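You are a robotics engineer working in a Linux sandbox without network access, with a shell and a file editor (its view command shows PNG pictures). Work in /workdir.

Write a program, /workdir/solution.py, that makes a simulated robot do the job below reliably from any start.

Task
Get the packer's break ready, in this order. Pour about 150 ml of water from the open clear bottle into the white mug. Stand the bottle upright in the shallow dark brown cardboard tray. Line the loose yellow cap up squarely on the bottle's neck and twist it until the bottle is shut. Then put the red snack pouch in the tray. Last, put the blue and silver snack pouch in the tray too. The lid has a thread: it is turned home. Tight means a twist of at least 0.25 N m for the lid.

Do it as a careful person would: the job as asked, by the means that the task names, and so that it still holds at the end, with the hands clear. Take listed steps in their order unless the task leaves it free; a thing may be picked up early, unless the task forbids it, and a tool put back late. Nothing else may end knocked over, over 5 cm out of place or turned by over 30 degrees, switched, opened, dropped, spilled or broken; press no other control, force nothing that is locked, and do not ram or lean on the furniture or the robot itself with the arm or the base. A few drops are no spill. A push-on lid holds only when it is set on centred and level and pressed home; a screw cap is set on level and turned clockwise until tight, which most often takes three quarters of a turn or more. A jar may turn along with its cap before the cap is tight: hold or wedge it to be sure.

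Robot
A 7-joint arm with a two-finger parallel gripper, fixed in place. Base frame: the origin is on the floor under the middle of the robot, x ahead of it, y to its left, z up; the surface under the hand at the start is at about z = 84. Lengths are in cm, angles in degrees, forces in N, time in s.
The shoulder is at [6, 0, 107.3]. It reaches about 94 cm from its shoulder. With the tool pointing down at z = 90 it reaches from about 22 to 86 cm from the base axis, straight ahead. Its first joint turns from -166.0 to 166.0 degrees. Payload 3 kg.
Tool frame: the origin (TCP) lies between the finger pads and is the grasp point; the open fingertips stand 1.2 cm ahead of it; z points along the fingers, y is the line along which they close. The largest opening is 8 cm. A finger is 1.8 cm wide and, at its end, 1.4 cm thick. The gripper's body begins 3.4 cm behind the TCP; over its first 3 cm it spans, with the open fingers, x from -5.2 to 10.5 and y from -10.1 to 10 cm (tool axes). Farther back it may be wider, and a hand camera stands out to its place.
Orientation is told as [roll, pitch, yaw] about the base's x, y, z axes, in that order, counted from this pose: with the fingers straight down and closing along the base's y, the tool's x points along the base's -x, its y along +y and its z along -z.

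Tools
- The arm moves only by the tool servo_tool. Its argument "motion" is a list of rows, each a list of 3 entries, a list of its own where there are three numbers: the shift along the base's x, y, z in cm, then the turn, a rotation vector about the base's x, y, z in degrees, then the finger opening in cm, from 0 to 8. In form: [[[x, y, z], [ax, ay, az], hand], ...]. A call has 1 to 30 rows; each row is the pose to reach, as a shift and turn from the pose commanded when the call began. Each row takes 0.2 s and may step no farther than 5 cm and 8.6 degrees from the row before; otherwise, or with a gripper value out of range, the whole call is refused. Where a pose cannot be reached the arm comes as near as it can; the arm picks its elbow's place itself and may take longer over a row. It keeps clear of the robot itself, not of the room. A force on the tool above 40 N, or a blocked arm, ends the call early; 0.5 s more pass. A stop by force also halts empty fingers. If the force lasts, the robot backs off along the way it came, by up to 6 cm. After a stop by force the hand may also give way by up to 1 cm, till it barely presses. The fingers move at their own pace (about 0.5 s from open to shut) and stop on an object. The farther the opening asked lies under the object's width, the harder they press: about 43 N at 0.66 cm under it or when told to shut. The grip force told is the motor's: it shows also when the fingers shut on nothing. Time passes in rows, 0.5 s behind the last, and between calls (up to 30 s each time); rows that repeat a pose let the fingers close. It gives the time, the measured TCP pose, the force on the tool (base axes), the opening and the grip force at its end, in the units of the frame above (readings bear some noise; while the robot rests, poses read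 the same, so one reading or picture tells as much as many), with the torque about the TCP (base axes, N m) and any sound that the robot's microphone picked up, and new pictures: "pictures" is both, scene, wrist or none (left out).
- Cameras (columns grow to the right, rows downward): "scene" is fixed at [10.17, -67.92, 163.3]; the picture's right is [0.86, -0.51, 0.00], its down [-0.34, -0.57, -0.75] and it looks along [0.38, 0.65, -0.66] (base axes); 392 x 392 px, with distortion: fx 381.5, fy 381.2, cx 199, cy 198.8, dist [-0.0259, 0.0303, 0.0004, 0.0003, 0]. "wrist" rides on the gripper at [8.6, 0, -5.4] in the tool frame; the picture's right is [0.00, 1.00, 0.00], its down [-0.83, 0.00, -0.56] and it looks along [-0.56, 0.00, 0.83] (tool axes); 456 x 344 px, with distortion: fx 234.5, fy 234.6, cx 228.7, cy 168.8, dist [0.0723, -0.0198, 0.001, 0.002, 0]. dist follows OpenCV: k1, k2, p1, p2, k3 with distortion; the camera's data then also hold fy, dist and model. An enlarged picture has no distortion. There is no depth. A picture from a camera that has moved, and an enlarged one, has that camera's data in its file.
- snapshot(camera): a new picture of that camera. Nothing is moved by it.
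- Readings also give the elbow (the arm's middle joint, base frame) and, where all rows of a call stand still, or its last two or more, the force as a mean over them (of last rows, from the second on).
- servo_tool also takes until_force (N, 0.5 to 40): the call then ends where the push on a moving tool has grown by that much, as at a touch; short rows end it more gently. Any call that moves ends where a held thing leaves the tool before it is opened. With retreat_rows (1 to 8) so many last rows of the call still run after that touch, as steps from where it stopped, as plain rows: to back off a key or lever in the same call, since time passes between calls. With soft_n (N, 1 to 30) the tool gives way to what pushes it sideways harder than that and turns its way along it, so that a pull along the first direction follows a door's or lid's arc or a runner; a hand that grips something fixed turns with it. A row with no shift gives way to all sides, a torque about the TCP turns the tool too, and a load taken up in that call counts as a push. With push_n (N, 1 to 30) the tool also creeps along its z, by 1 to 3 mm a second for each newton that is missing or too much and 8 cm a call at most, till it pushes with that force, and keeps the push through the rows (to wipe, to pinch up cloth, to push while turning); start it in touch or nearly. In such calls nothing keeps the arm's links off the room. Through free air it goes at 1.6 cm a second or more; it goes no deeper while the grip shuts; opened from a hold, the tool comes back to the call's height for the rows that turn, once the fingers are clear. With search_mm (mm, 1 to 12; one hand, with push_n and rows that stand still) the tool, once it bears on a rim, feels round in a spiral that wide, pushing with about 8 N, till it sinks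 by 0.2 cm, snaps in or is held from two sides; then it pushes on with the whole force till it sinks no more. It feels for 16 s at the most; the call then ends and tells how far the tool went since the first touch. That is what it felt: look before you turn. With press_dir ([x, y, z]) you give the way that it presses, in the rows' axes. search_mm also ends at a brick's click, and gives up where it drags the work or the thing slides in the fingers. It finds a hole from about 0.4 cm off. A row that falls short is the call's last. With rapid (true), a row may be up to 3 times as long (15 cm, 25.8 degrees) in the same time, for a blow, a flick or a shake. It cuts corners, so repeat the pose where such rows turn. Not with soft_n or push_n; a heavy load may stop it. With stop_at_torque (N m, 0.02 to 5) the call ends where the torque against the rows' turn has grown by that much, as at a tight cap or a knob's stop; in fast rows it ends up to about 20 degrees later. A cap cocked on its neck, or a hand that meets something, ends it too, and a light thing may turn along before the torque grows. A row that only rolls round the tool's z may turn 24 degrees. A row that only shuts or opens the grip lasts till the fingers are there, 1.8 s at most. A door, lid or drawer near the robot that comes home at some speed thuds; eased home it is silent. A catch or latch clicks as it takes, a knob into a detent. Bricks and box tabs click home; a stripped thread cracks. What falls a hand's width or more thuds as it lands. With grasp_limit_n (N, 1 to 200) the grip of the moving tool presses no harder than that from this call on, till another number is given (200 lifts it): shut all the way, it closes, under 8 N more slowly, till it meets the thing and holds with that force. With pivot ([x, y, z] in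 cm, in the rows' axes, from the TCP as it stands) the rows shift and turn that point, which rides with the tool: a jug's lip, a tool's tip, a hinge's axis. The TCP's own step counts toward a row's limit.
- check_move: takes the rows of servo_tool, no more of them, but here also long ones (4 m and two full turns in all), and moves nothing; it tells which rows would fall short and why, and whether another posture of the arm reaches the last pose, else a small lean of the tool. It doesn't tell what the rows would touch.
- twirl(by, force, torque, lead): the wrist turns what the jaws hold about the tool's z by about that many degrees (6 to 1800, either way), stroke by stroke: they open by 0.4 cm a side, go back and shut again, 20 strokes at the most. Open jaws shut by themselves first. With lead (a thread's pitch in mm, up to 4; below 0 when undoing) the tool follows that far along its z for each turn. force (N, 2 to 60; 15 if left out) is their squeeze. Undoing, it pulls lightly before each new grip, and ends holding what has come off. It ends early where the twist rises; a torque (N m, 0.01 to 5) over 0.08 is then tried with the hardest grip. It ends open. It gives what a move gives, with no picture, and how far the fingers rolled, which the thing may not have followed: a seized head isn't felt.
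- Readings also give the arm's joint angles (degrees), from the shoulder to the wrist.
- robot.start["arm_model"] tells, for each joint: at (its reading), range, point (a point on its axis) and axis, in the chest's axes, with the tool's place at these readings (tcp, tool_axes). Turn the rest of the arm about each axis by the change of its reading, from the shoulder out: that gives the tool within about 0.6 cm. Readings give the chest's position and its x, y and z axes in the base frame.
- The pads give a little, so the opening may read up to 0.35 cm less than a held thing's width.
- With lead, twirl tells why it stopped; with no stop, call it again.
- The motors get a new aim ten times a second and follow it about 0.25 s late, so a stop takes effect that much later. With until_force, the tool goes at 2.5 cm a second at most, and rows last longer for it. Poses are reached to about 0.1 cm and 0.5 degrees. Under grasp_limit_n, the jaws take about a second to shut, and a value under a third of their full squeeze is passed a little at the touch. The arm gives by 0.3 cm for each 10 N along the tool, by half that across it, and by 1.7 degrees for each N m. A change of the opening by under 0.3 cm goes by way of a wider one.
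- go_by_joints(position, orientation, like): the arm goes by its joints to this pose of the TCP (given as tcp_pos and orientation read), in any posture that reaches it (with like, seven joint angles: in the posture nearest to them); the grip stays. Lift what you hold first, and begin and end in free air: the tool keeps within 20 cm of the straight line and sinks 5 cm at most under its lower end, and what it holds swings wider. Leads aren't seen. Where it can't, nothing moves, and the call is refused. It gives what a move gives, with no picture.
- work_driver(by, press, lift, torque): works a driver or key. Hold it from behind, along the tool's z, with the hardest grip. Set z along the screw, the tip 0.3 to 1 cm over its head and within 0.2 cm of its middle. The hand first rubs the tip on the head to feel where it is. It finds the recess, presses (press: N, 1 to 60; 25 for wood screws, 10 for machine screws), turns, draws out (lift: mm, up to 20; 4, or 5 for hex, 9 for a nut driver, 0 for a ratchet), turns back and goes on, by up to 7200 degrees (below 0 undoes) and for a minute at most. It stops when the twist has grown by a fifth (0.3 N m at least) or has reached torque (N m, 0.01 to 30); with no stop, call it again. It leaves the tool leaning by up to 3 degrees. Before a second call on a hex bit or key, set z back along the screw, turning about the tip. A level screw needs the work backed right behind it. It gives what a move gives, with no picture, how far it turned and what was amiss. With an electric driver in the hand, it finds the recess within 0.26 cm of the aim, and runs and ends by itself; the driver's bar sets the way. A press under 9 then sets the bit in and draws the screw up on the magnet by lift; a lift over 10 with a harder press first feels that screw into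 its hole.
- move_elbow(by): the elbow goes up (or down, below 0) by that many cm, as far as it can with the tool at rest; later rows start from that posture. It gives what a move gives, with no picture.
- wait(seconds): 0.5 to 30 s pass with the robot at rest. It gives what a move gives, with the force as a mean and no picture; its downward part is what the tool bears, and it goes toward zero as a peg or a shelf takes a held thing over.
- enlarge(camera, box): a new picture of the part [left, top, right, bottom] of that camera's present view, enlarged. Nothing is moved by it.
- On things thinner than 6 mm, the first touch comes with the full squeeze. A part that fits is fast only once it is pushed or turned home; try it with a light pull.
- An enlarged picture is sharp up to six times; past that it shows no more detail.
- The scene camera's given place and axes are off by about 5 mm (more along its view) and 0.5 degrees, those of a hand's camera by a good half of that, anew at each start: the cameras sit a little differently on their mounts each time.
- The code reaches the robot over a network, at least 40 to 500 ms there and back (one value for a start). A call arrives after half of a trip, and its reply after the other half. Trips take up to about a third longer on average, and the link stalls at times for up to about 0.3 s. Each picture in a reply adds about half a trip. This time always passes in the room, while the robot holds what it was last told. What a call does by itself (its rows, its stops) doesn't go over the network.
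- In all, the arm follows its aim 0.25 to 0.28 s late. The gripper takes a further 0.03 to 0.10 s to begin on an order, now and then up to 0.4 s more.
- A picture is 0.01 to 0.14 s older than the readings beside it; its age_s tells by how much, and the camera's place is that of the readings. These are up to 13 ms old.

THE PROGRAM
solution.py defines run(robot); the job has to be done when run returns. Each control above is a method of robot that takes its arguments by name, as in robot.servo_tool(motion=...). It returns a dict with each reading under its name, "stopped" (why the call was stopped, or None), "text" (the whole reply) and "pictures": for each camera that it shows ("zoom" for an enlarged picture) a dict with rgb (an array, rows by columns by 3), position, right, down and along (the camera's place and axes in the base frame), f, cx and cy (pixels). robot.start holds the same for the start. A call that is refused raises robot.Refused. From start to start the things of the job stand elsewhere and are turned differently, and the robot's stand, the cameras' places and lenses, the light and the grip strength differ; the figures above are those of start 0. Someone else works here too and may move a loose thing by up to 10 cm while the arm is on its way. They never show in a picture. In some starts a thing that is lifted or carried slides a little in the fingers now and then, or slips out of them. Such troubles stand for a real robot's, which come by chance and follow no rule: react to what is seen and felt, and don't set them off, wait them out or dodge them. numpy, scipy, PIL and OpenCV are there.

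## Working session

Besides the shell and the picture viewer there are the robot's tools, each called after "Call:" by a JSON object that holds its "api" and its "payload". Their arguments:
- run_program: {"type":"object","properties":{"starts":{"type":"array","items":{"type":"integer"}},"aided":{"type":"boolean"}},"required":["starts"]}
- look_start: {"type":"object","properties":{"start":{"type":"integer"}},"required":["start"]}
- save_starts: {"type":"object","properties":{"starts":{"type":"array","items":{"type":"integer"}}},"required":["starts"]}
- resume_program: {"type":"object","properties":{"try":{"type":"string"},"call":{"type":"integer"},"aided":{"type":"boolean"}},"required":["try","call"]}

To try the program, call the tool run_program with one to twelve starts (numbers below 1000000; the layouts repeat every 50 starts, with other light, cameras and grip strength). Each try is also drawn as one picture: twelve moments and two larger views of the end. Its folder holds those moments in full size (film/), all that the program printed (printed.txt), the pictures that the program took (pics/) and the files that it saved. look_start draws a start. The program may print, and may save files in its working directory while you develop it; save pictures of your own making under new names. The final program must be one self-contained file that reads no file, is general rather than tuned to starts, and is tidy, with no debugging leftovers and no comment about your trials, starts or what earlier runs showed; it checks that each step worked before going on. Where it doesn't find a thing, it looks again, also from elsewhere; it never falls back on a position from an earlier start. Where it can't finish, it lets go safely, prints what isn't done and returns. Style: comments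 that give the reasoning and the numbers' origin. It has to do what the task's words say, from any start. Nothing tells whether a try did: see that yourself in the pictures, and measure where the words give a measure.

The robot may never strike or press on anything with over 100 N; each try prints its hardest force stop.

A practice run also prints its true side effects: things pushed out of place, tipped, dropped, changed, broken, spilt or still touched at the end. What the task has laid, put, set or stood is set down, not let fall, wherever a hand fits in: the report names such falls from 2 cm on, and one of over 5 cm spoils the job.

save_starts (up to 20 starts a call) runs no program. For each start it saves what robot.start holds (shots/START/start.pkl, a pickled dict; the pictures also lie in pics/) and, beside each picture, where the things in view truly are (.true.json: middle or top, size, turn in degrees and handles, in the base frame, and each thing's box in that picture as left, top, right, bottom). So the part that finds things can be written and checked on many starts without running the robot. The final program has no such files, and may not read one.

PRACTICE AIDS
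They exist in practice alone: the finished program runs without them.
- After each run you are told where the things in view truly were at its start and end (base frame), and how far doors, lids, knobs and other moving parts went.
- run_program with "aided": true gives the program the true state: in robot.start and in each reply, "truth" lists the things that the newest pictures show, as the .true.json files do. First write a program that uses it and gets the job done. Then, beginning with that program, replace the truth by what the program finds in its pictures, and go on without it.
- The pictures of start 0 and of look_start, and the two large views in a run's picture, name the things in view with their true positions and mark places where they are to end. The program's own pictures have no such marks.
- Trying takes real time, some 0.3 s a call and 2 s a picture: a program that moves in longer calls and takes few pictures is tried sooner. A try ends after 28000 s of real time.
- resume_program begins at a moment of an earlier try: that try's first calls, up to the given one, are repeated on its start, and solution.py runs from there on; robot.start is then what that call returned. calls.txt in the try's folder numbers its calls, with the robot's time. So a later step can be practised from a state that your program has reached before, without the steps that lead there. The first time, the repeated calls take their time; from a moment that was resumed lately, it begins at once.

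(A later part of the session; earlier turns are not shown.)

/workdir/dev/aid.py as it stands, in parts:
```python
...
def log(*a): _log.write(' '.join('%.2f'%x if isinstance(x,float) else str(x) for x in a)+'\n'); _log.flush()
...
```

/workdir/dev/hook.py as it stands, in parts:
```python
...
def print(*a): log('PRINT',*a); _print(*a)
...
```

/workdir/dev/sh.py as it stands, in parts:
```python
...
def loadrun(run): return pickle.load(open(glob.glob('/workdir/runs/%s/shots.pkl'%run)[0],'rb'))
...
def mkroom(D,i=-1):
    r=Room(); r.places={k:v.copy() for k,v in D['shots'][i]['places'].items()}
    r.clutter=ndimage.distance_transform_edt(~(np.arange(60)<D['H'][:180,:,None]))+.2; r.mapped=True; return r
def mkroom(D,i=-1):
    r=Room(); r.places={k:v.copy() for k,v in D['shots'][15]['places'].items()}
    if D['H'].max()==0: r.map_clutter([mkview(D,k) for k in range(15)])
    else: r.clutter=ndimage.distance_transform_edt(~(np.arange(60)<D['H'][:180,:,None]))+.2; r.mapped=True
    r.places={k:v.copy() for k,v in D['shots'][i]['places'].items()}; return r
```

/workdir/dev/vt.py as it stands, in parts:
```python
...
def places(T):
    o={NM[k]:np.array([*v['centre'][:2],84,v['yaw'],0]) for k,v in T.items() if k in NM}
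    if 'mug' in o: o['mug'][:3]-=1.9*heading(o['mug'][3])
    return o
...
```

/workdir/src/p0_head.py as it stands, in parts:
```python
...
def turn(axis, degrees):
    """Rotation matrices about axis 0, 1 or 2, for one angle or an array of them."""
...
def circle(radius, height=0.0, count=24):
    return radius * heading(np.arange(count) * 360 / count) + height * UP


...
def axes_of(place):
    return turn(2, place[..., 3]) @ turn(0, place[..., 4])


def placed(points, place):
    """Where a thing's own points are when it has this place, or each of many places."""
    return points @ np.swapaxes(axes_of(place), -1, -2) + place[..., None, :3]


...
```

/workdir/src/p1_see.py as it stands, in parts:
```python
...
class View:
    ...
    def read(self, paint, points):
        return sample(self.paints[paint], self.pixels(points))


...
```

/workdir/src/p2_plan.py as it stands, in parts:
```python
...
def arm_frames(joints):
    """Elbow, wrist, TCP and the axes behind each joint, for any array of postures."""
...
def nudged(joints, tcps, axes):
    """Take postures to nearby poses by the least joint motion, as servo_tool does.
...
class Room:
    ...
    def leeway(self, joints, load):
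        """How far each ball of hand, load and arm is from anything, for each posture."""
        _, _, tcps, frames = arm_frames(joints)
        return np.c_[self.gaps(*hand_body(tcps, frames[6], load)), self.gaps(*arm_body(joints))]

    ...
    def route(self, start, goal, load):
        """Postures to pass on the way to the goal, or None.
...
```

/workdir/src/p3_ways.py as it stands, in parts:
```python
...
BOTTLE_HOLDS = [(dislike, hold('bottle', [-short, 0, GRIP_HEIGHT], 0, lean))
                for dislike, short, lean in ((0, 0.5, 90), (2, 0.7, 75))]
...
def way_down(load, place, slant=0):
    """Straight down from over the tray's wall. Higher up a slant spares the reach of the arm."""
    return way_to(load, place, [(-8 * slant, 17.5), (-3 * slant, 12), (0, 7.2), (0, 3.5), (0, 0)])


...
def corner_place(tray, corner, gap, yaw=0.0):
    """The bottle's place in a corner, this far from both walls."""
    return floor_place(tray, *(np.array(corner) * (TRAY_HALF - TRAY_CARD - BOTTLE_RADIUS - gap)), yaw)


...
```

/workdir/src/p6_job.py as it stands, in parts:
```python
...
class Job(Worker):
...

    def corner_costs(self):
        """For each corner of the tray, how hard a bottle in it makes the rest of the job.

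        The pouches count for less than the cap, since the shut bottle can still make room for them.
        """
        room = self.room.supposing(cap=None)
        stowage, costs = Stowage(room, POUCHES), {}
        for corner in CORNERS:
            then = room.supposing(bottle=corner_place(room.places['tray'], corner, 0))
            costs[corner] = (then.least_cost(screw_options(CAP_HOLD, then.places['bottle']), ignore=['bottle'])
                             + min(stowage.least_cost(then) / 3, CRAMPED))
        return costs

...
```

View /workdir/dev/t.png

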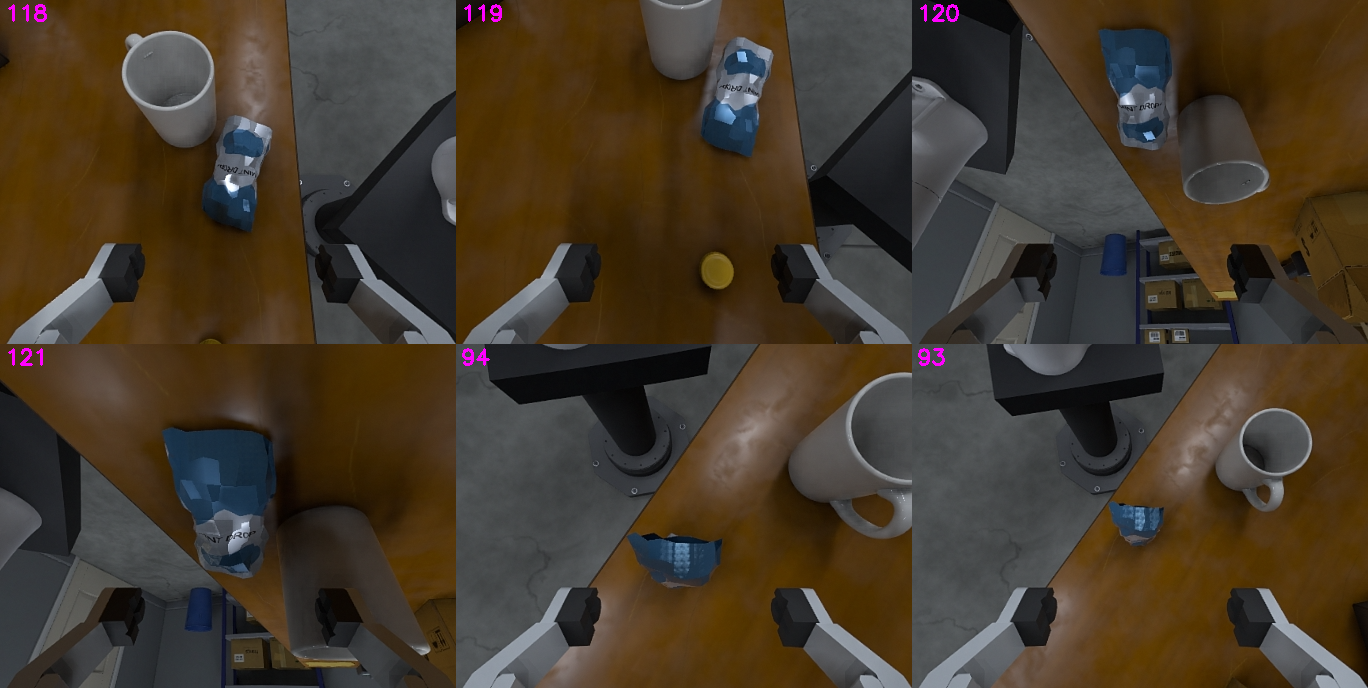

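```bash
cd /workdir; awk '$2>240 && $2<266' runs/039_start607/calls.txt; grep -n "PRINT\|go(\[0\])" runs/039_start607/log.txt | head -3; for f in runs/03[6789]*/log.txt; do python3 - $f <<'E'
import re,sys
t=open(sys.argv[1]).read()
a=re.search(r'set_down\(1.20\).*bottle\[([\d.]+), ([\d.]+)',t); b=re.search(r'inspect\(bottle\) -> \w+ \[ *([\d.]+) +([\d.]+).*ERR (\S+) (\S+)',t[a.end():]) if a else None
if b: print(sys.argv[1][5:17],'%.1f %.1f'%(float(b[1])-float(b[3])-float(a[1]),float(b[2])-float(b[4])-float(a[2])),end=' | ')
E
done; echo; sed -n '/1005.50/,$p' runs/039_start620/log.txt | grep -v "None q\[\|POSTURE.*None\|inspect(bottle\|make_room.*False\|stow(red\|let_go\|inspect(red\|inspect(tray" | sed 's/  */ /g;s/ q\[[^]]*\]//' | cut -c1-130 | tail -24
```

```text
92 241.0 s servo_tool
93 241.1 s enlarge
94 242.8 s servo_tool
95 242.9 s snapshot
96 244.3 s servo_tool
97 248.3 s servo_tool
98 249.1 s servo_tool
99 251.1 s servo_tool
100 253.2 s servo_tool
101 254.2 s servo_tool
102 256.9 s servo_tool
103 260.1 s go_by_joints
104 261.1 s go_by_joints
105 262.1 s servo_tool
106 262.3 s snapshot
107 264.0 s servo_tool
108 264.1 s snapshot
46:  298  go([0]) -> None  
47:PRINT Trouble: no clear way to the bottle's neck
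65:  368  go([0]) -> None  
036_start115 -0.1 0.1 | 036_start135 0.0 -0.1 | 036_start303 -0.1 -0.1 | 036_start306 -0.1 -0.1 | 036_start312 0.0 0.0 | 036_start316 0.0 0.1 | 036_start320 -0.1 0.1 | 036_start338 0.0 -0.0 | 037_start338 0.0 0.0 | 037_start418 -0.1 0.0 | 037_start423 0.0 0.0 | 037_start424 0.0 0.0 | 037_start426 -0.2 0.1 | 037_start428 -0.1 0.0 | 037_start429 0.0 -0.1 | 037_start433 0.0 0.1 | 037_start434 0.0 -0.1 | 037_start439 0.0 0.0 | 038_start502 -0.1 0.0 | 038_start511 0.0 -0.1 | 038_start526 0.0 -0.0 | 038_start530 0.0 -0.1 | 039_start423 -0.1 0.1 | 039_start426 -0.2 0.2 | 039_start437 -0.1 0.0 | 039_start607 0.0 2.1 | 039_start609 -0.1 0.0 | 039_start619 0.0 -0.0 | 039_start620 -0.5 0.8 | 039_start636 0.0 0.0 | 
<blu 0.62 #166> 1322 inspect(blue) -> True [ 52.13 9.51 86.3 208.86 90. ] ERR 2.83 -4.89 0 tilt90 cpu6
 1322 inspect(blue) -> True [ 52.13 9.51 86.3 208.86 90. ] ERR 2.83 -4.89 0 tilt90 cpu12
 1322 go([0]) -> None 
<blu 0.62 #170> 1342 inspect(blue) -> True [ 52.08 9.51 86.3 208.56 90. ] ERR 2.78 -4.89 0 tilt90 cpu6
 1342 inspect(blue) -> True [ 52.08 9.51 86.3 208.56 90. ] ERR 2.78 -4.89 0 tilt90 cpu12
PRINT Trouble: the blue is never where it was seen
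<blu 0.62 #180> 1401 inspect(blue) -> True [ 52.1 9.49 86.3 208.25 90. ] ERR 2.80 -4.91 0 tilt90 cpu7
 1401 inspect(blue) -> True [ 52.1 9.49 86.3 208.25 90. ] ERR 2.80 -4.91 0 tilt90 cpu14
~ 1411 go([84]) -> Plan(120.9 [ 4.26 5.56 -0. ]) 
<blu 0.44 #184> 1454 inspect(blue) -> True [46.92 19.55 86.3 32.25 90. ] ERR -2.58 4.95 -176 tilt90 cpu8
 1454 inspect(blue) -> True [46.92 19.55 86.3 32.25 90. ] ERR -2.58 4.95 -176 tilt90 cpu13
 1454 push(blue,[288]) -> None cpu13
 1454 drag_clear(blue) -> None cpu14
 1483 go([232]) -> Plan(27.0 (blue:90/70,0)) 
<0.34 #185><0.38 #185> 1484 still_there(blue) -> True [46.85 19.49 86.3 32.75 90. ] ERR -2.65 4.89 -176 tilt90 
<0.35 #186><0.35 #186> 1488 still_there(blue) -> True [46.38 19.39 86.3 37.37 90. ] ERR -3.12 4.79 -171 tilt90 
 1498 lift() -> None w5.74 sq44 foot[46.51 19.28 98.33] blue[49.9, 14.6, 98.5] y-151 t89 
HALFHALFHALFHALF~~ 1509 go([179]) -> Plan(16.9 (blue:90/70,[56.02 64.51 84.4 97.42 0. ],0)) 
 1509 still_there(cap) -> True [ 63.05 67.73 104.69 0. 0. ] ERR 0.05 -0.07 0 
 1516 set_down(10) -> 84.53 w5.72 sq43 foot[55.98 64.51 84.53] blue[55.7, 64.3, 90.3] y-86 t172 
<blu 0.52 #189> 1525 inspect(blue) -> True [54.08 63.65 84.4 46.31 0. ] ERR -3.02 1.15 115 tilt145 cpu7
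 1536 put_in_tray(blue) -> None cpu12
 1536 stow(blue) -> None cpu54
PRINT The break is ready.
```

```bash
cd /workdir/dev; cat > t51.py <<'E'
from sh import *
import re
for run in('039_start607','039_start620'):
    D=loadrun(run); t=open('/workdir/runs/%s/log.txt'%run).read(); t=t[t.index('corner_costs'):]
    m=re.search(r'Plan\(\S+ \(\((-?1),(-?1)\),(-?\d+)\) q\[(.*?)\]',t); c=(int(m[1]),int(m[2])); yaw=int(m[3]); q=np.array(m[4].split(),float)
    g=np.array(re.search(r'None q\[(.*?)\]',t)[1].split(),float); i=int(re.search(r'<bot \S+ #(\d+)',t)[1])
    r=mkroom(D,i-1); tray=r.places['tray']; L=BOTTLE_HOLDS[0][1]; print(run,c,yaw,g,r.places['bottle'])
    way=way_down(L,corner_place(tray,c,1.5,yaw))+way_down(L,corner_place(tray,c,.1,yaw))[::-1]; a=arm_frames(q)[3][6]; print(a[:,2].round(2))
    for t,_ in way:
        _,_,t0,f=arm_frames(q)
        for k in np.linspace(0,1,6)[1:]: q=nudged(q[None],(t0+k*(t-t0))[None],a[None])[0][0]
        print(t.round(1),q.round(),r.leeway(q[None],None).min().round(1),r.leeway(q[None],None).argmin())
    R=r.route(q,g,None)
    for b in R:
        Q=np.linspace(q,b,8); print(b.round(),r.leeway(Q,None).min(1).round(1),arm_frames(Q)[2].round()[[2,4,7]].tolist()); q=b
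E
python3 t51.py
```

```text
039_start607 (1, -1) -15 [  30.   35.    2.   68.  -42.   39. -125.] [84.3  40.69 84.4   0.    0.  ]
[ 0.97 -0.26  0.01]
[ 83.7  42.8 113.9] [  19.   54.   33.   59. -126.   64.  -71.] 4.2 27
[ 83.7  42.8 108.4] [  20.   57.   31.   61. -128.   65.  -66.] 1.3 0
[ 83.7  42.8 103.6] [  20.   60.   30.   61. -130.   66.  -62.] 0.2 0
[83.7 42.8 99.9] [  21.   64.   29.   59. -132.   67.  -60.] -1.1 0
[83.7 42.8 96.4] [  22.   67.   28.   57. -133.   67.  -58.] -1.3 0
[83.8 40.8 96.4] [  20.   64.   27.   63. -134.   67.  -56.] 0.5 7
[83.8 40.8 99.9] [  19.   61.   28.   64. -132.   67.  -58.] 0.5 7
[ 83.8  40.8 103.6] [  18.   57.   29.   65. -131.   66.  -60.] 0.8 19
[ 83.8  40.8 108.4] [  17.   54.   30.   65. -128.   65.  -64.] 2.1 19
[ 83.8  40.8 113.9] [  17.   51.   32.   64. -126.   63.  -68.] 3.7 19
[  30.   30.    3.   71.  -41.   41. -127.] [3.7 3.8 3.7 3.7 3.6 3.7 3.8 3.9] [[82.0, 40.0, 114.0], [80.0, 40.0, 115.0], [78.0, 39.0, 122.0]]
[  30.   35.    2.   68.  -42.   39. -125.] [3.9 3.9 3.8 3.8 3.8 3.7 3.7 3.7] [[79.0, 40.0, 121.0], [79.0, 40.0, 120.0], [80.0, 40.0, 118.0]]
039_start620 (-1, 1) 15 [  62.   32.   -3.   72.  -45.   47. -112.] [57.34 67.96 84.4   0.    0.  ]
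[ 0.97  0.26 -0.01]
[ 58.1  66.3 113.9] [  68.   38.  -15.   78. -107.   43.  -55.] 3.4 19
[ 58.1  66.3 108.4] [  69.   41.  -15.   79. -110.   45.  -49.] 1.3 2
[ 58.1  66.3 103.6] [  69.   45.  -15.   79. -112.   46.  -44.] 0.2 2
[58.1 66.3 99.9] [  69.   49.  -15.   78. -114.   48.  -41.] -1.1 2
[58.1 66.3 96.4] [  69.   52.  -15.   77. -114.   49.  -39.] -1.2 2
[56.9 67.8 96.4] [  70.   53.  -14.   75. -113.   50.  -41.] 0.5 7
[56.9 67.8 99.9] [  70.   50.  -14.   76. -112.   49.  -43.] 0.5 7
[ 56.9  67.8 103.6] [  70.   46.  -14.   77. -111.   48.  -46.] 0.9 19
[ 56.9  67.8 108.4] [  69.   42.  -14.   77. -109.   46.  -51.] 2.3 19
[ 56.9  67.8 113.9] [  69.   39.  -14.   76. -106.   44.  -57.] 3.6 27
[  62.   32.   -3.   72.  -45.   47. -112.] [3.6 3.6 3.7 3.7 3.7 3.7 3.8 3.8] [[57.0, 67.0, 115.0], [56.0, 67.0, 116.0], [53.0, 67.0, 117.0]]
```

```bash
cd /workdir/dev; cat > t52.py <<'E'
from sh import *
import re
G={'red':[],'blue':[]}; M=[]
for f in sorted(glob.glob('/workdir/runs/03[1-9]_*/log.txt')+glob.glob('/workdir/runs/04*/log.txt')):
    L=open(f).read().splitlines(); tag=f.split('/')[3][1:].replace('_start','_'); cur=None; tray=None
    for l in L:
        m=re.search(r'(?:inspect\(tray\) -> \w+|  tray) \[(.*?)\]',l)
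        if m: tray=np.array(m[1].split(),float)
        m=re.search(r'Plan\(\S+ \((red|blue):(-?\d+)/(\d+),0\)',l)
        if m: cur=dict(n=m[1],az=int(m[2]),lean=int(m[3]),tag=tag,out='',err=None)
        if not cur: continue
        m=re.search(r'still_there\((?:red|blue)\) -> True \[(.*?)\] ERR (\S+) (\S+) (\S+)( tilt\d\d)?',l)
        if m:
            p=np.array(m[1].split(),float)
            if m[5] or p[4]: cur=None; continue
            cur['err']=int(m[4]); cur['y0']=p[3]-int(m[4]); cur['e']=(np.array([float(m[2]),float(m[3]),0])@turn(2,p[3]))[1]
        m=re.search(r'lift\(\) -> None w(\S+) sq(\d+).* y(-?\d+) t(\d+)',l)
        if m and cur['err'] is not None: cur['out']='w%s dy%d t%s'%(m[1],(int(m[3])-cur['y0']+180)%360-180,m[4])
        m=re.search(r'Plan\(\S+ \((?:red|blue):\S+,\[(.*?)\]',l)
        if m: cur['slot']=np.array(m[1].split(),float)
        m=re.search(r'set_down\(\S+\) -> (\S+) w(\S+)',l)
        if m or 'PRINT' in l:
            if m and 'slot' in cur:
                s=cur['slot']; o=(placed(circle(1,count=36)*[3.05,2.4,0]+[dict(red=.15,blue=-.2)[cur['n']],0,0],s)-tray[:3])@axes_of(tray)
                M.append((([9.5,6]-abs(o[:,:2]).max(0)).min(),cur['n'][0]+('!RIM' if float(m[1])>87 else '')))
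            cur['out']+=' >'+m[2] if m else ' LOST' if 'Trouble' in l else ''
            if cur['err'] is not None: G[cur['n']].append(cur)
            cur=None
for n in G:
    print(n)
    R=[c for c in G[n] if 70<abs(c['az'])<110]
    for c in R: c['sk']=(c['az']%180-90)+c['err']
    o=['sk%3d %4d/%2d e%4.1f %s %-24s'%(c['sk'],c['az'],c['lean'],c['e'],c['tag'],c['out']) for c in sorted(R,key=lambda c:c['sk'])]
    for k in range(0,len(o),3): print('|'.join(o[k:k+3]))
print(' '.join('%.2f%s'%m for m in sorted(M)))
E
python3 t52.py; grep check_hold ../runs/039_start609/log.txt | cut -c1-140
```

```text
  109  check_hold([0. 0. 3.]) -> None w6.11 sq29 foot[51.64 38.4  99.86] bottle[51.6, 38.5, 110.4] y136 t0 
  278  check_hold([0. 0. 3.]) -> None w6.10 sq29 foot[62.63 63.03 95.7 ] bottle[62.7, 62.9, 106.3] y-84 t0 
  353   check_hold([0.71 0.71 0.  ]) -> None w3.04 sq29 foot[ 59.51  57.27 107.1 ] cap[59.5, 57.3, 107.8] y58 t0 Traceback (most recent call last):
  File "/workdir/dev/t52.py", line 24, in <module>
    s=cur['slot']; o=(placed(circle(1,count=36)*[3.05,2.4,0]+[dict(red=.15,blue=-.2)[cur['n']],0,0],s)-tray[:3])@axes_of(tray)
                                                                                                       ~~~~^^^^
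TypeError: 'NoneType' object is not subscriptable
```

```bash
cd /workdir/dev; sed -i "s/if m and 'slot' in cur:/if m and 'slot' in cur and tray is not None:/" t52.py; python3 t52.py
```

```text
red
sk-11   80/54 e-0.0 37_439 w4.85 dy4 t1 >4.85      |sk -4   90/40 e-0.1 36_316 w4.93 dy3 t0 >4.93      |sk -4  -90/54 e-0.2 39_609 w5.83 dy0 t1 >5.76      
sk -4   90/54 e-0.1 39_636 w4.98 dy3 t1 >4.98      |sk -2   90/54 e-0.0 34_204 w5.15 dy0 t1 >5.01      |sk -2   90/40 e-0.0 37_418 w4.93 dy5 t2 >4.93      
sk -2   90/20 e 0.2 37_429 w5.94 dy0 t1 >5.94      |sk -1  -90/70 e-0.1 38_530 w5.03 dy2 t4            |sk  0   90/40 e 0.3 31_132 w5.07 dy1 t4 >5.07      
sk  0   90/40 e 0.0 33_204 w5.11 dy2 t2 >5.11      |sk  0   90/40 e 0.1 36_303 w4.98 dy5 t2 >4.96      |sk  0  -90/70 e-0.1 39_423 w5.07 dy1 t2 >5.07      
sk  0   90/30 e-0.1 39_620 w5.03 dy3 t3 >5.03      |sk  1   90/30 e-0.0 37_338 w5.19 dy0 t2 >5.19      |sk  1   90/40 e 0.1 37_422 w5.18 dy0 t6 >5.18      
sk  1   90/30 e-0.0 37_428 w5.17 dy1 t2 >5.16      |sk  1   90/40 e 0.1 37_434 w5.06 dy1 t3 >5.06      |sk  1   90/40 e-0.0 39_437 w5.10 dy1 t3 >5.08      
sk  2   90/40 e-0.0 31_217 w5.10 dy0 t3 >5.10      |sk  2   90/30 e-0.1 36_338 w5.10 dy1 t4 >5.11      |sk  3   90/40 e 0.1 31_204 w5.10 dy0 t2 >5.17      
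sk  3   90/40 e 0.1 37_433 w5.14 dy0 t3 >5.14      |sk  4  -80/54 e 0.1 36_135  LOST                   |sk  4   90/54 e 0.1 36_312 w5.32 dy0 t0 >5.29      
sk  4   90/40 e 0.2 38_502 w5.30 dy-1 t3           |sk  5  -80/54 e-0.1 36_320 w5.54 dy0 t1 >5.39      |sk  6  -80/54 e-0.1 36_306 w5.53 dy0 t1 >5.54      
sk  7  -80/54 e-0.2 31_127 w5.41 dy0 t1 >5.18      |sk 10  -80/70 e-0.1 38_511 w5.26 dy-1 t0           |sk 12  -80/54 e-0.0 37_423  LOST                   
sk 13  -80/30 e 0.1 36_135 w5.84 dy0 t2 >5.49      
blue
sk-17 -100/20 e-0.0 39_620 w5.38 dy2 t1 >4.82      |sk-15 -100/40 e 0.1 37_423 w3.97 dy32 t7 LOST      |sk -7  -90/20 e 0.2 36_320 w5.98 dy0 t0 >5.39      
sk -6  -90/20 e 0.1 37_423  LOST                   |sk -6  -90/20 e 0.3 37_439 w6.02 dy1 t0 >6.00      |sk -6  -90/54 e 0.2 39_423 w5.76 dy1 t2 >5.57      
sk -5  -90/40 e 0.1 36_312 w6.04 dy0 t0 >6.03      |sk -5  -90/30 e 0.3 36_316 w5.84 dy5 t4 >5.56      |sk -5   90/40 e 0.2 38_511 w5.76 dy0 t0            
sk -5   90/40 e 0.0 38_511 w5.75 dy1 t2 >5.71      |sk -4   90/40 e 0.1 31_132 w5.77 dy0 t0 >5.55      |sk -4  -90/40 e-0.1 36_338 w5.99 dy0 t1 LOST       
sk -4  -90/54 e 0.0 39_609  LOST                   |sk -4  -90/54 e 0.0 39_619 w5.83 dy0 t0 >5.81      |sk -3  -90/54 e-0.0 36_135  LOST                   
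sk -3  -90/40 e-0.1 37_338 w6.02 dy0 t0 >6.02      |sk -3  -90/20 e 0.1 37_428 w5.99 dy0 t1 >6.00      |sk -3  -90/54 e 0.1 39_609  LOST                   
sk -3  -90/54 e 0.0 39_609 w5.87 dy0 t0 >5.87      |sk -2  -90/40 e 0.1 31_127 w6.07 dy0 t1 >5.97      |sk -2   90/40 e-0.0 36_135 w5.72 dy0 t0 >5.65      
sk -2   90/40 e 0.0 39_426 w5.73 dy0 t0 >5.74      |sk -2   90/40 e-0.2 39_437 w5.82 dy0 t0 >5.78      |sk -1  -90/54 e 0.1 31_204 w5.95 dy0 t0 >5.67      
sk -1   90/40 e 0.1 31_217 w5.68 dy1 t3 >5.29      |sk -1  -90/40 e-0.1 37_429 w6.02 dy0 t0 >6.00      |sk  0  -90/40 e 0.0 33_204 w6.01 dy-3 t2 >6.01     
sk  0   90/20 e 0.0 36_135 w5.80 dy1 t1 >5.78      |sk  0  -90/40 e 0.2 36_306 w5.97 dy-1 t0 >5.96     |sk  0  -90/54 e-0.1 37_418 w5.85 dy0 t1 >5.89      
sk  0  -90/54 e 0.0 37_434 w5.93 dy0 t0 >5.93      |sk  0  -90/54 e-0.0 39_609 w5.97 dy0 t1 >5.62      |sk  0  -90/40 e-0.2 39_636 w6.03 dy0 t0 >6.00      
sk  1  -90/30 e-0.1 37_423 w5.98 dy0 t0 >5.98      |sk  1   90/20 e-0.1 38_502 w5.84 dy0 t1            |sk  3  -90/30 e 0.1 37_433 w6.00 dy-1 t0 >5.98     
sk  4   90/40 e 0.2 38_526 w5.88 dy-1 t0           |sk  4   90/40 e 0.0 39_426 w5.91 dy0 t0 >5.89      |sk  5  -80/40 e 0.1 36_115 w5.97 dy0 t0 >5.97      
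sk  6  -80/54 e-0.1 36_303 w5.88 dy0 t0 >5.81      |sk  8  -80/40 e-0.0 37_422 w5.94 dy0 t0 >5.94      
0.04b!RIM 0.08b!RIM 0.08b 0.12b!RIM 0.13b 0.13b 0.13b!RIM 0.21b 0.25r 0.25r 0.28b 0.29b 0.29b 0.34r 0.35r 0.37b 0.38b 0.38b 0.38b 0.39r 0.40b 0.43b 0.43b 0.43b 0.43b 0.43b 0.44b 0.45r 0.45r 0.46r 0.49b 0.50b 0.51b 0.59b 0.60r 0.60b 0.60r 0.61r 0.62b 0.63r 0.63r 0.65b 0.70r 0.70b 0.70r 2.80r 2.80r 2.80r 2.84r 2.84r 2.84r 2.85r 2.85r 2.85r 2.85r 3.15r 3.36r 3.36r
```

```bash
cd /workdir; ls; ls dev src; wc -l src/*; cat src/p0_head.py
```

```text
dev
pics
runs
shots
solution.py
src
start0
dev:
aid.py
base.py
benchmap.npy
build.py
common.py
cv.pkl
e.py
e1.py
e_flip.py
e_hop.py
e_lean.py
e_pouch.py
e_pouch2.py
e_rec.py
e_res.py
e_slip.py
e_slip2.py
e_slip3.py
e_slip4.py
e_survey.py
e_tight.py
e_width.py
exp_wedge.py
grid_scene0.png
grid_scene1.png
grid_wrist0.png
grid_wrist1.png
hook.py
hull.pkl
inj.py
k.py
kin0.py
lay.pkl
layouts.txt
lg.py
lint.py
m1.txt
m2.txt
m3.txt
mklay.py
mkmap.py
mock.py
mont.py
ov.py
pt.out
pt.py
pt2.py
pt3.py
pv.pkl
sh.py
src_0345
src_0515_half
sub.py
t.png
t1.py
t10.py
t11.py
t12.py
t13.py
t14.py
t15.py
t16.py
t17.py
t18.py
t19.py
t2.png
t2.py
t20.py
t21.py
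t22.py
t23.py
t24.py
t25.py
t26.py
t27.py
t28.py
t29.py
t3.py
t30.py
t31.py
t4.py
t40.py
t41.py
t42.py
t43.out
t43.py
t44.py
t45.py
t46.py
t47.py
t48.py
t49.py
t5.py
t50.py
t51.py
t52.py
t6.py
t7.py
t8.py
t9.py
t_dr.py
t_ln.py
t_ly.py
t_sp.py
t_up.py
top.py
tp.py
vr.py
vt.py
x.py
x_big.py
xs.py

src:
p0_head.py
p1_see.py
p2_plan.py
p3_ways.py
p4_arm.py
p5_skills.py
p6_job.py
  138 src/p0_head.py
  327 src/p1_see.py
  360 src/p2_plan.py
  292 src/p3_ways.py
   67 src/p4_arm.py
  331 src/p5_skills.py
  356 src/p6_job.py
 1871 total
"""Get the packer's break ready: pour the water, shut the bottle in the tray, add the two pouches.

The wrist camera first sweeps over the bench. Things are found by fitting their known shapes to
their colours in several views; all else that stands there is mapped by stereo. For each step many
ways of the hand are listed, and a model of arm and room picks the one with the most room to spare,
with an eye to the steps that follow. Since someone may move things, each is looked at again on the
way to it. Each step is checked by sight or touch, and is taken up anew if that shows trouble.

Lengths are in cm, angles in degrees, forces in N, all in the robot's base frame.
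"""
import copy
import warnings
from collections import namedtuple
from contextlib import suppress
from functools import cached_property, lru_cache
from itertools import islice, product
from operator import itemgetter

import cv2
import numpy as np
from scipy import ndimage
from scipy.optimize import minimize
from scipy.sparse import csr_matrix
from scipy.sparse.csgraph import dijkstra
from scipy.spatial.distance import cdist
from scipy.spatial.transform import Rotation

# ------------------------------------------------------------------ the things, as measured

BENCH = 84.0                                # height of the bench top, from the robot's data
BOTTLE_RADIUS, BOTTLE_HEIGHT = 3.2, 21.3
RING_RADIUS, RING_HEIGHT = 1.46, 19.85      # the yellow seal ring that stays on the neck
MUG_RADIUS, MUG_HEIGHT = 3.9, 9.5
TRAY_HALF = np.array([10.0, 6.5])           # half its length and width, outside
TRAY_HEIGHT, TRAY_CARD = 5.5, 0.4           # floor and walls are of the same card
CAP_RADIUS, CAP_HEIGHT = 1.6, 1.3
CAP_BEVEL = 0.27                            # its rounded top edge looks that much smaller
# A pouch is a stack of ovals that ends in a seam along its own x, bent over toward its -y.
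# Each row: height, x and y of the middle, half width, half thickness.
POUCH_SLICES = {
    'red': np.array([[0, 0.15, 0, 3.05, 2.3], [5.5, 0.3, 0.1, 2.55, 2.0], [8.5, 0.35, -0.2, 2.85, 2.05],
                     [11.5, 0.15, -1.1, 3.0, 1.1], [12.3, -0.1, -1.35, 2.9, 0.8], [14, -2.7, -1.9, 0.5, 0.3]]),
    'blue': np.array([[0, -0.2, 0, 2.6, 2.2], [4.5, -0.3, 0, 2.6, 2.2], [7.3, -0.3, -0.5, 2.65, 1.75],
                      [9.3, 0, -0.9, 2.9, 1.35], [10.9, 0.25, -1.8, 2.9, 0.35]])}
# What has fallen over: the height of its axis, by how much it may be tipped, and how far a look
# of that kind is believed. The cap can stand on its edge, but from aslant it seems to when it
# doesn't. A pouch lies on its front or back, or leans on something.
FALLEN = {'cap': (CAP_RADIUS, [90], 0.75), 'red': (2.3, [90, -90, 60, -60], 1), 'blue': (2.3, [90, -90, 60, -60], 1)}
# Heights up to which a pouch keeps its thickness, and from which it flares across the seams.
POUCH_GRIPS = {'red': (7.0, 8.2), 'blue': (5.2, 7.4)}
# Fingers that shut farther than this have a thing by a part that tapers, and will lose it.
LEAST_WIDTH = {'bottle': 5.4, 'cap': 2.8, 'red': 3.85, 'blue': 4.35}


class Trouble(Exception):
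    """A step cannot be carried out as things stand, but is worth another try."""


class GiveUp(Exception):
    """The job cannot be finished."""


# ------------------------------------------------------------------ geometry

UP = np.array([0.0, 0.0, 1.0])
FINGERS_DOWN = np.diag([-1.0, 1.0, -1.0])   # the tool's axes at orientation [0, 0, 0]


def turn(axis, degrees):
    """Rotation matrices about axis 0, 1 or 2, for one angle or an array of them."""
    angle = np.radians(np.asarray(degrees, float))
    i, j = (axis + 1) % 3, (axis + 2) % 3
    matrix = np.zeros(angle.shape + (3, 3))
    matrix[..., axis, axis] = 1
    matrix[..., i, i] = matrix[..., j, j] = np.cos(angle)
    matrix[..., j, i] = np.sin(angle)
    matrix[..., i, j] = -np.sin(angle)
    return matrix


def turn_by(vector):
    return Rotation.from_rotvec(np.radians(vector)).as_matrix()


def turn_between(start, end):
    """The rotation vector, in base axes, that takes the axes `start` to `end`."""
    return np.degrees(Rotation.from_matrix(end @ np.swapaxes(start, -1, -2)).as_rotvec())


def length(vectors):
    return np.linalg.norm(vectors, axis=-1)


def righting(up):
    """The rotation vector that makes a unit vector point straight up."""
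    axis = np.cross(up, UP)
    return axis * (np.degrees(np.arctan2(length(axis), up[..., 2])) / (length(axis) + 1e-9))[..., None]


def heading(degrees):
    """Level unit vectors."""
    return turn(2, degrees)[..., 0]


def circle(radius, height=0.0, count=24):
    return radius * heading(np.arange(count) * 360 / count) + height * UP


def place_at(foot, yaw=0.0, tip=0.0):
    """A thing's place: its foot's x, y and z, its yaw, and how far it is tipped about its own x."""
    return np.array([*foot[:3], yaw, tip])


def axes_of(place):
    return turn(2, place[..., 3]) @ turn(0, place[..., 4])


def placed(points, place):
    """Where a thing's own points are when it has this place, or each of many places."""
    return points @ np.swapaxes(axes_of(place), -1, -2) + place[..., None, :3]


def ramp(value, zero_at, one_at):
    return np.clip((value - zero_at) / (one_at - zero_at), 0, 1)


def pouch_rings(name, heights, grown=0.0):
    """Rings of points round a pouch at these heights, `grown` cm outside its skin."""
    slices = POUCH_SLICES[name]
    rings = []
    for z in heights:
        x, y, wide, thick = (np.interp(z, slices[:, 0], column) for column in slices.T[1:])
        rings.append(circle(1, count=14) * np.maximum([wide + grown, thick + grown, 0], 0) + [x, y, z])
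    return rings


def pouch_skin(name, heights, grown=0.0):
    return np.concatenate(pouch_rings(name, heights, grown))
```

```bash
cd /workdir; cat src/p3_ways.py
```

```text
# ------------------------------------------------------------------ holds and ways
# A way is a list of hand poses (tcp, axes). Each *_options function lists the ways in which
# a step can be done, as (dislike, way, details); the room picks among them.

AZIMUTHS = np.arange(-180, 180, 15)
CORNERS = list(product((1, -1), repeat=2))      # of the tray, as the signs of its own x and y
RESTANDING = 12.0       # the cost of standing a pouch elsewhere first, to get another hold on it
GRIP_HEIGHT = 12.0      # on the bottle: under its shoulder, yet the level hand clears the tray's wall
CAP_LEAN = 34           # the camera then looks straight down, and the arm reaches a far tray
# Ways in to a grip, as steps (ahead, up) from it, along which the thing stays in the camera's view.
BOTTLE_WAY_IN = [(-7, 17), (-7, 11), (-5.5, 6), (-2, 1.5), (0, 0)]
CAP_WAY_IN = [(0, 18), (0, 12), (0, 7), (0, 2), (0, 0)]
POUCH_WAY_IN = [(-8, 18), (-6, 12), (-2.5, 7.5), (0, 0)]


def hold(name, point, azimuth, lean, roll=180):
    """The load that results from gripping a thing at this point and from this side of it."""
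    axes = tool_axes(azimuth, lean, roll)
    return Load(name, -np.asarray(point, float) @ axes, axes.T)


# The TCP stops just short of the bottle's axis, which keeps the palm off it. Over the cap it
# is as high as lets the leaning fingertips clear the bench.
BOTTLE_HOLDS = [(dislike, hold('bottle', [-short, 0, GRIP_HEIGHT], 0, lean))
                for dislike, short, lean in ((0, 0.5, 90), (2, 0.7, 75))]
CAP_HOLD = hold('cap', [-0.2, 0, 1.67], 0, CAP_LEAN)


def hand_at(load, place):
    """The hand's pose at which its load has this place, or each of many places."""
    axes = axes_of(place) @ load.axes.T
    return place[..., :3] - axes @ load.foot, axes


def way_to(load, place, steps):
    tcp, axes = hand_at(load, place)
    ahead = axes[:, 2] * [1, 1, 0]          # shrinks to nothing as the fingers point down
    return [(tcp + forward * ahead + up * UP, axes) for forward, up in steps]


def way_down(load, place, slant=0):
    """Straight down from over the tray's wall. Higher up a slant spares the reach of the arm."""
    return way_to(load, place, [(-8 * slant, 17.5), (-3 * slant, 12), (0, 7.2), (0, 3.5), (0, 0)])


def way_in(load, place, yaw):
    """The way to a grip. A round thing may be taken from any side, which `yaw` picks."""
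    if load.name in POUCH_SLICES:
        return way_to(load, place, POUCH_WAY_IN)
    return way_to(load, place_at(place, yaw), BOTTLE_WAY_IN if load.name == 'bottle' else CAP_WAY_IN)


def grip_options(holds, place):
    """What lies is taken from straight above, or the fingers would not get past its widest part."""
    if place[4]:
        holds = [(dislike + 30 * ramp(length(righting(-hand_at(load, place)[1][:, 2])), 20, 40), load)
                 for dislike, load in holds]
    return [(dislike, way_in(load, place, yaw), (load, yaw))
            for dislike, load in holds for yaw in ([0] if load.name in POUCH_SLICES else AZIMUTHS)]


def view_options(room, name, distance, load):
    """Pairs of poses from which the wrist camera sees a thing, past the bottle if that is in the hand."""
    point = placed(LOOKS[name].height * UP[None], room.places[name])[0]
    if load:
        turned = [(0, hand_at(load, place_at(point, yaw))[1]) for yaw in AZIMUTHS]
        # The bottle fills the middle of the picture, out to a slope of 0.4 of 0.92.
        sights = [([0.58 * side, down, 1], [0.72 * side, down, 1]) for side in (1, -1) for down in (0.05, 0.15)]
    else:                                   # a slanting view shows the sides of things too
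        turned = [(abs(lean - 50) / 12, tool_axes(yaw, lean)) for yaw in AZIMUTHS for lean in (22, 36, 50, 64)]
        sights = [([0, 0.15, 1], [0.2, -0.2, 1])]
    options = []
    for (dislike, axes), pair in product(turned, sights):
        cameras = point - distance * np.array(pair) @ CAMERA_AXES @ axes.T
        in_the_way = room.gaps(np.linspace(point, cameras, 14)[2:], 3.0, [name], off_bench=slice(0)) < 0
        options.append((dislike + 12 * in_the_way.mean(), [(at - axes @ CAMERA_AT, axes) for at in cameras], None))
    return options


def pouring_pose(load, mug, yaw, tip):
    """The hand's pose with the bottle tipped sideways and its lip over the middle of the mug.

    A stream drifts onward from there by about as much as a trickle creeps back along the neck. The lip
    comes down only as the hand, which swings down beside the mug, leaves room: to 4 cm over the rim.
    """
    side = 1 if tip > 0 else -1
    height = np.interp(abs(tip), (0, 20, 40, 60, 72, 80, 92), (37, 36, 31, 23, 16, 14, 13.3))
    foot = mug[:3] + height * UP - turn(2, yaw) @ turn(0, tip) @ [0, -1.1 * side, BOTTLE_HEIGHT]
    return hand_at(load, place_at(foot, yaw, tip))


def pour_options(load, mug):
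    tips = np.array([0.1, 20, 40, 50, 60, 66, 72, 80, 92])
    return [(0, [pouring_pose(load, mug, yaw, tip) for tip in side * tips], (yaw, side))
            for yaw in AZIMUTHS for side in (1, -1)]


def floor_place(tray, x, y, yaw=0.0):
    """The place on the tray's floor at [x, y] of its own axes."""
    return place_at(placed(np.array([[x, y, TRAY_CARD]]), tray)[0], yaw)


def corner_place(tray, corner, gap, yaw=0.0):
    """The bottle's place in a corner, this far from both walls."""
    return floor_place(tray, *(np.array(corner) * (TRAY_HALF - TRAY_CARD - BOTTLE_RADIUS - gap)), yaw)


def stand_options(load, tray, dislikes):
    """Down to the floor well clear of the walls, and then across into a corner."""
    return [(dislike, way_down(load, corner_place(tray, corner, 1.5, yaw))
             + [hand_at(load, corner_place(tray, corner, 0.4, yaw))], (corner, yaw))
            for corner, dislike in dislikes.items() for yaw in AZIMUTHS]


def flip_strokes(cap, yaw):
    """Two strokes turn a cap over, by way of its edge: each as far as the bench lets the hand lean.

    A stroke comes down to the grip, lifts, swings round the cap's middle, and comes down too far.
    """
    flat, on_edge, strokes = CAP_HEIGHT / 2, CAP_RADIUS, []
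    for before, after, point, first, last in ((flat, on_edge, [0.5, 0, 1], -30, 54),
                                              (on_edge, flat, [0.9, 0, 0.25], -31, 49)):
        middle = hold('cap', point, 0, first).foot
        steps = zip((before + 0.5, before, 2.8, 2.8, 2.8, after - 0.4),
                    tool_axes(yaw, [first, first, first, 10, last, last]))
        strokes.append([(cap[:3] + height * UP - axes @ middle, axes) for height, axes in steps])
    return strokes


def flip_options(cap):
    return [(0, way_in(CAP_HOLD, cap, yaw) + flip_strokes(cap, yaw)[0][::-1], yaw) for yaw in AZIMUTHS]


def on_neck(bottle, yaw):
    """The cap's place when its rim is level with the bottle's mouth."""
    return place_at(bottle[:3] + BOTTLE_HEIGHT * UP, yaw)


def screw_options(load, bottle):
    """To beside the neck, where the camera sees both cap and ring, onto it, and one stroke round."""
    return [((100 - stroke) / 20,
             way_to(load, on_neck(bottle, yaw), [(-10, 7), (-10, 1.5), (0, 1.5)])
             + [hand_at(load, on_neck(bottle, yaw - part)) for part in np.linspace(0, stroke, 6)], (yaw, stroke))
            for yaw in AZIMUTHS for stroke in (100, 70, 45)]


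def shift_options(moves):
    """For each (dislike, point, shift): with the fingertips to the point, on by the shift, and away."""
    options = []
    for (dislike, point, shift), yaw, lean in product(moves, AZIMUTHS, (CAP_LEAN, 50, 66)):
        way = way_to(hold('cap', [-0.2, 0, 1.1], 0, lean), place_at(point, yaw), [(-8, 8), (-4, 3), (0, 0)])
        options.append((dislike + lean / 30, way + [(tcp + shift, axes) for tcp, axes in way[::-1]], shift))
    return options


def topple_options(cap):
    """Against the upper half of a cap that stands on its edge, from either side."""
    axis = axes_of(cap)[:, 2]
    return shift_options([(0, cap[:3] + CAP_HEIGHT / 2 * axis - 3 * side + 2 * UP, 4 * side) for side in (axis, -axis)])


def drag_options(room, name, spots):
    """With a fallen pouch toward one of these spots, to where it has room and can be gripped.

    Lengthwise it follows fingers that press on it. Sideways it would roll, so they get behind it.
    """
    balls, place, moves = np.array(BALLS[name]), room.places[name], []
    across, _, along = axes_of(place).T
    for spot, distance in product(spots, (7, 14)):
        toward = (spot - place[:3] - 5 * along) * [1, 1, 0]
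        shift = toward * distance / max(length(toward), distance)
        track = placed(balls[:, :3], np.linspace(place, place + place_at(shift), 9))
        gaps = room.gaps(track, balls[:, 3], [name], off_bench=slice(0)).min(1)
        if length(shift) > 4 and gaps.min() > min(gaps[0], 0) - 0.3:
            sideways = across @ shift / length(shift)
            point = place[:3] + 5 * along + FALLEN[name][0] * (1 - sideways ** 2 / 2) * UP - 2.5 * sideways * across
            gripping = room.least_cost(grip_options(pouch_holds(name), place + place_at(shift)), ignore=[name])
            moves.append((gripping + 6 * ramp(gaps[-1], 12, 0) + length(point + shift - SHOULDER) / 5, point, shift))
    return shift_options(sorted(moves, key=itemgetter(0))[:8])


@lru_cache
def pouch_holds(name):
    """(dislike, load) for the ways of holding a pouch.

    Toward its top a pouch is a wedge that would squirt out of the fingers. Across its side seams
    it has a waist and flares above that, so it hangs there even if it slides; but the higher or
    the more askew that grip, the sooner it twists out. Front and back are parallel only lower down.
    """
    slices = POUCH_SLICES[name]
    belly, waist = POUCH_GRIPS[name]
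    skin = pouch_skin(name, np.linspace(0, slices[-1, 0], 15))
    sweep = np.concatenate([skin - drop * UP for drop in np.arange(0, 8, 0.5)])

    def deepest(dislike, grips, *side):
        """The palm, 3.4 cm behind the TCP, must pass the pouch by 4.5 mm as the hand comes down."""
        for height, short in grips:
            load = hold(name, pouch_skin(name, [height]).mean(0) - short * heading(side[0]), *side)
            across, _, along = (load.foot + sweep @ load.axes.T).T
            hand = np.where(abs(across) < 2.5, -2.95, -3.6 - 0.5 * across.clip(0, 2.5))
            if (along > hand)[(across > -6) & (across < 12)].all():
                return [(dislike + 4 * max(height - waist, 0), load)]
        return []

    by_seams = list(product(np.arange(waist, slices[-1, 0] - 2.2, 0.3), (0, 0.3)))
    by_belly = [(belly, short) for short in (0.3, 0.5, 0.7)]
    leans = [(lean, 180) for lean in (0, 20, 30, 40, 54, 70, 82)] + [(20, 0), (40, 0)]
    holds = []
    for side, skew, (lean, roll) in product((90, -90), (0, 10, -10), leans):
        holds += deepest(lean / 100 + (roll == 0) + abs(skew) / 2.5, by_seams, side + skew, lean, roll)
    for side, skew, lean in product((0, 180), (0, 15, -15, 30, -30), (76, 88)):
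        holds += deepest(abs(skew) / 15, by_belly, side + skew, lean)
    return holds


class Stowage:
    """Which hold and which spot in the tray suit the pouches that are still to go in."""

    # A pouch's middle keeps 3.2 cm from the walls, or 3 with its flat side to an end wall. The spots
    # between the others are not counted on in advance, which leaves some in reserve for the last pouch.
    SPOTS = [*product(range(-6, 7, 2), (-2.9, 2.9)), (-6.6, 0), (-1, 0), (1, 0), (6.6, 0)]
    RESERVE = [*product((-6.6, -5, -3, -1, 1, 3, 5, 6.6), (-3.2, 3.2)), *product((-6.6, -4, 0, 4, 6.6), (-1.5, 1.5))]

    def __init__(self, room, names, held=None):
        tray, spots = room.places['tray'], self.SPOTS + self.RESERVE * (len(names) == 1)
        self.slots = np.array([[floor_place(tray, *spot, tray[3] + yaw) for yaw in AZIMUTHS] for spot in spots])
        self.names = names
        self.tables = []                    # for each pouch its holds, with the arm's cost at each slot
        for name in names:
            grips = self.handiest_grips(room, name) if name in room.places else [(0, held)]
            room = room.supposing(**{name: None})
            self.tables.append([(load, cost + self.arm_costs(room, load)) for cost, load in grips])

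    @staticmethod
    def handiest_grips(room, name):
        grips = {}
        for plan in room.plans(grip_options(pouch_holds(name), room.places[name]), ignore=[name]):
            if len(grips) < 16:
                grips.setdefault(id(plan.details[0]), (plan.cost, plan.details[0]))
        first = RESTANDING + min([NO_WAY / 10] + [cost for cost, _ in grips.values()])
        return [*grips.values(), *((first + dislike, load) for dislike, load in pouch_holds(name) if dislike < 1)]

    def arm_costs(self, room, load):
        """Over the tray's wall the arm must stretch the most, and at its floor it is nearest to things."""
        places = np.array([self.slots + place_at(7.2 * UP), self.slots])
        joints, choice = postures(*hand_at(load, places.reshape(-1, 5)))
        costs = np.full(places.shape[:3], np.inf)
        np.minimum.at(costs.ravel(), choice, room.arm_strain(joints))
        return costs.max(0)

    def choices(self, room, number=0):
        """(cost, load, slot) for a pouch, the best first, counting in the pouch that follows it."""
        table = self.tables[number]
        costs = np.array([cost for _, cost in table])
        for (load, _), cost in zip(table, costs):
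            within = np.isfinite(cost)
            cost[within] += room.hand_strain(*hand_at(load, self.slots[within]), load, [load.name])
        found = [(costs[:, spot, yaw].min(), table[costs[:, spot, yaw].argmin()][0], slots[yaw])
                 for spot, slots in enumerate(self.slots) for yaw in np.argsort(costs[:, spot].min(0))[:3]]
        found = sorted((choice for choice in found if np.isfinite(choice[0])), key=itemgetter(0))
        if number + 1 == len(self.tables):
            return found
        both, unhindered = [], self.least_cost(room.supposing(**{self.names[number]: None}), number + 1)
        for cost, load, slot in found:
            if len(both) > 3 and cost + unhindered + 3 > both[0][0]:    # the rest can gain but little
                break
            # A pouch hangs a little aslant between the fingers, and rocks over by up to 1.3 cm when let go.
            rooms = [room.supposing(**{load.name: slot + place_at(aside * heading(slot[3]))}) for aside in (-1.3, 1.3)]
            both.append((cost + np.mean([self.least_cost(then, number + 1) for then in rooms]), load, slot))
            both.sort(key=itemgetter(0))
        return both

    def workable(self, room):
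        """(cost, plans) for those choices for the first pouch to which there is a way down."""
        for cost, load, slot in self.choices(room):
            plans = room.plans([(cost + slant, way_down(load, slot, slant), (load, slot, slant)) for slant in (0, 1)],
                               load=load, ignore=[load.name])
            if plans:
                yield cost, plans

    def plans(self, room, count):
        """Plans for setting the first pouch down, from its best few choices."""
        return sorted((plan for _, plans in islice(self.workable(room), count) for plan in plans), key=itemgetter(0))

    def cost(self, room):
        return next(self.workable(room), [NO_WAY * len(self.names)])[0]

    def least_cost(self, room, number=0):
        """A quicker guess at the cost, from the ends of the ways alone."""
        return min([NO_WAY * (len(self.names) - number)] + [cost for cost, _, _ in self.choices(room, number)])
```

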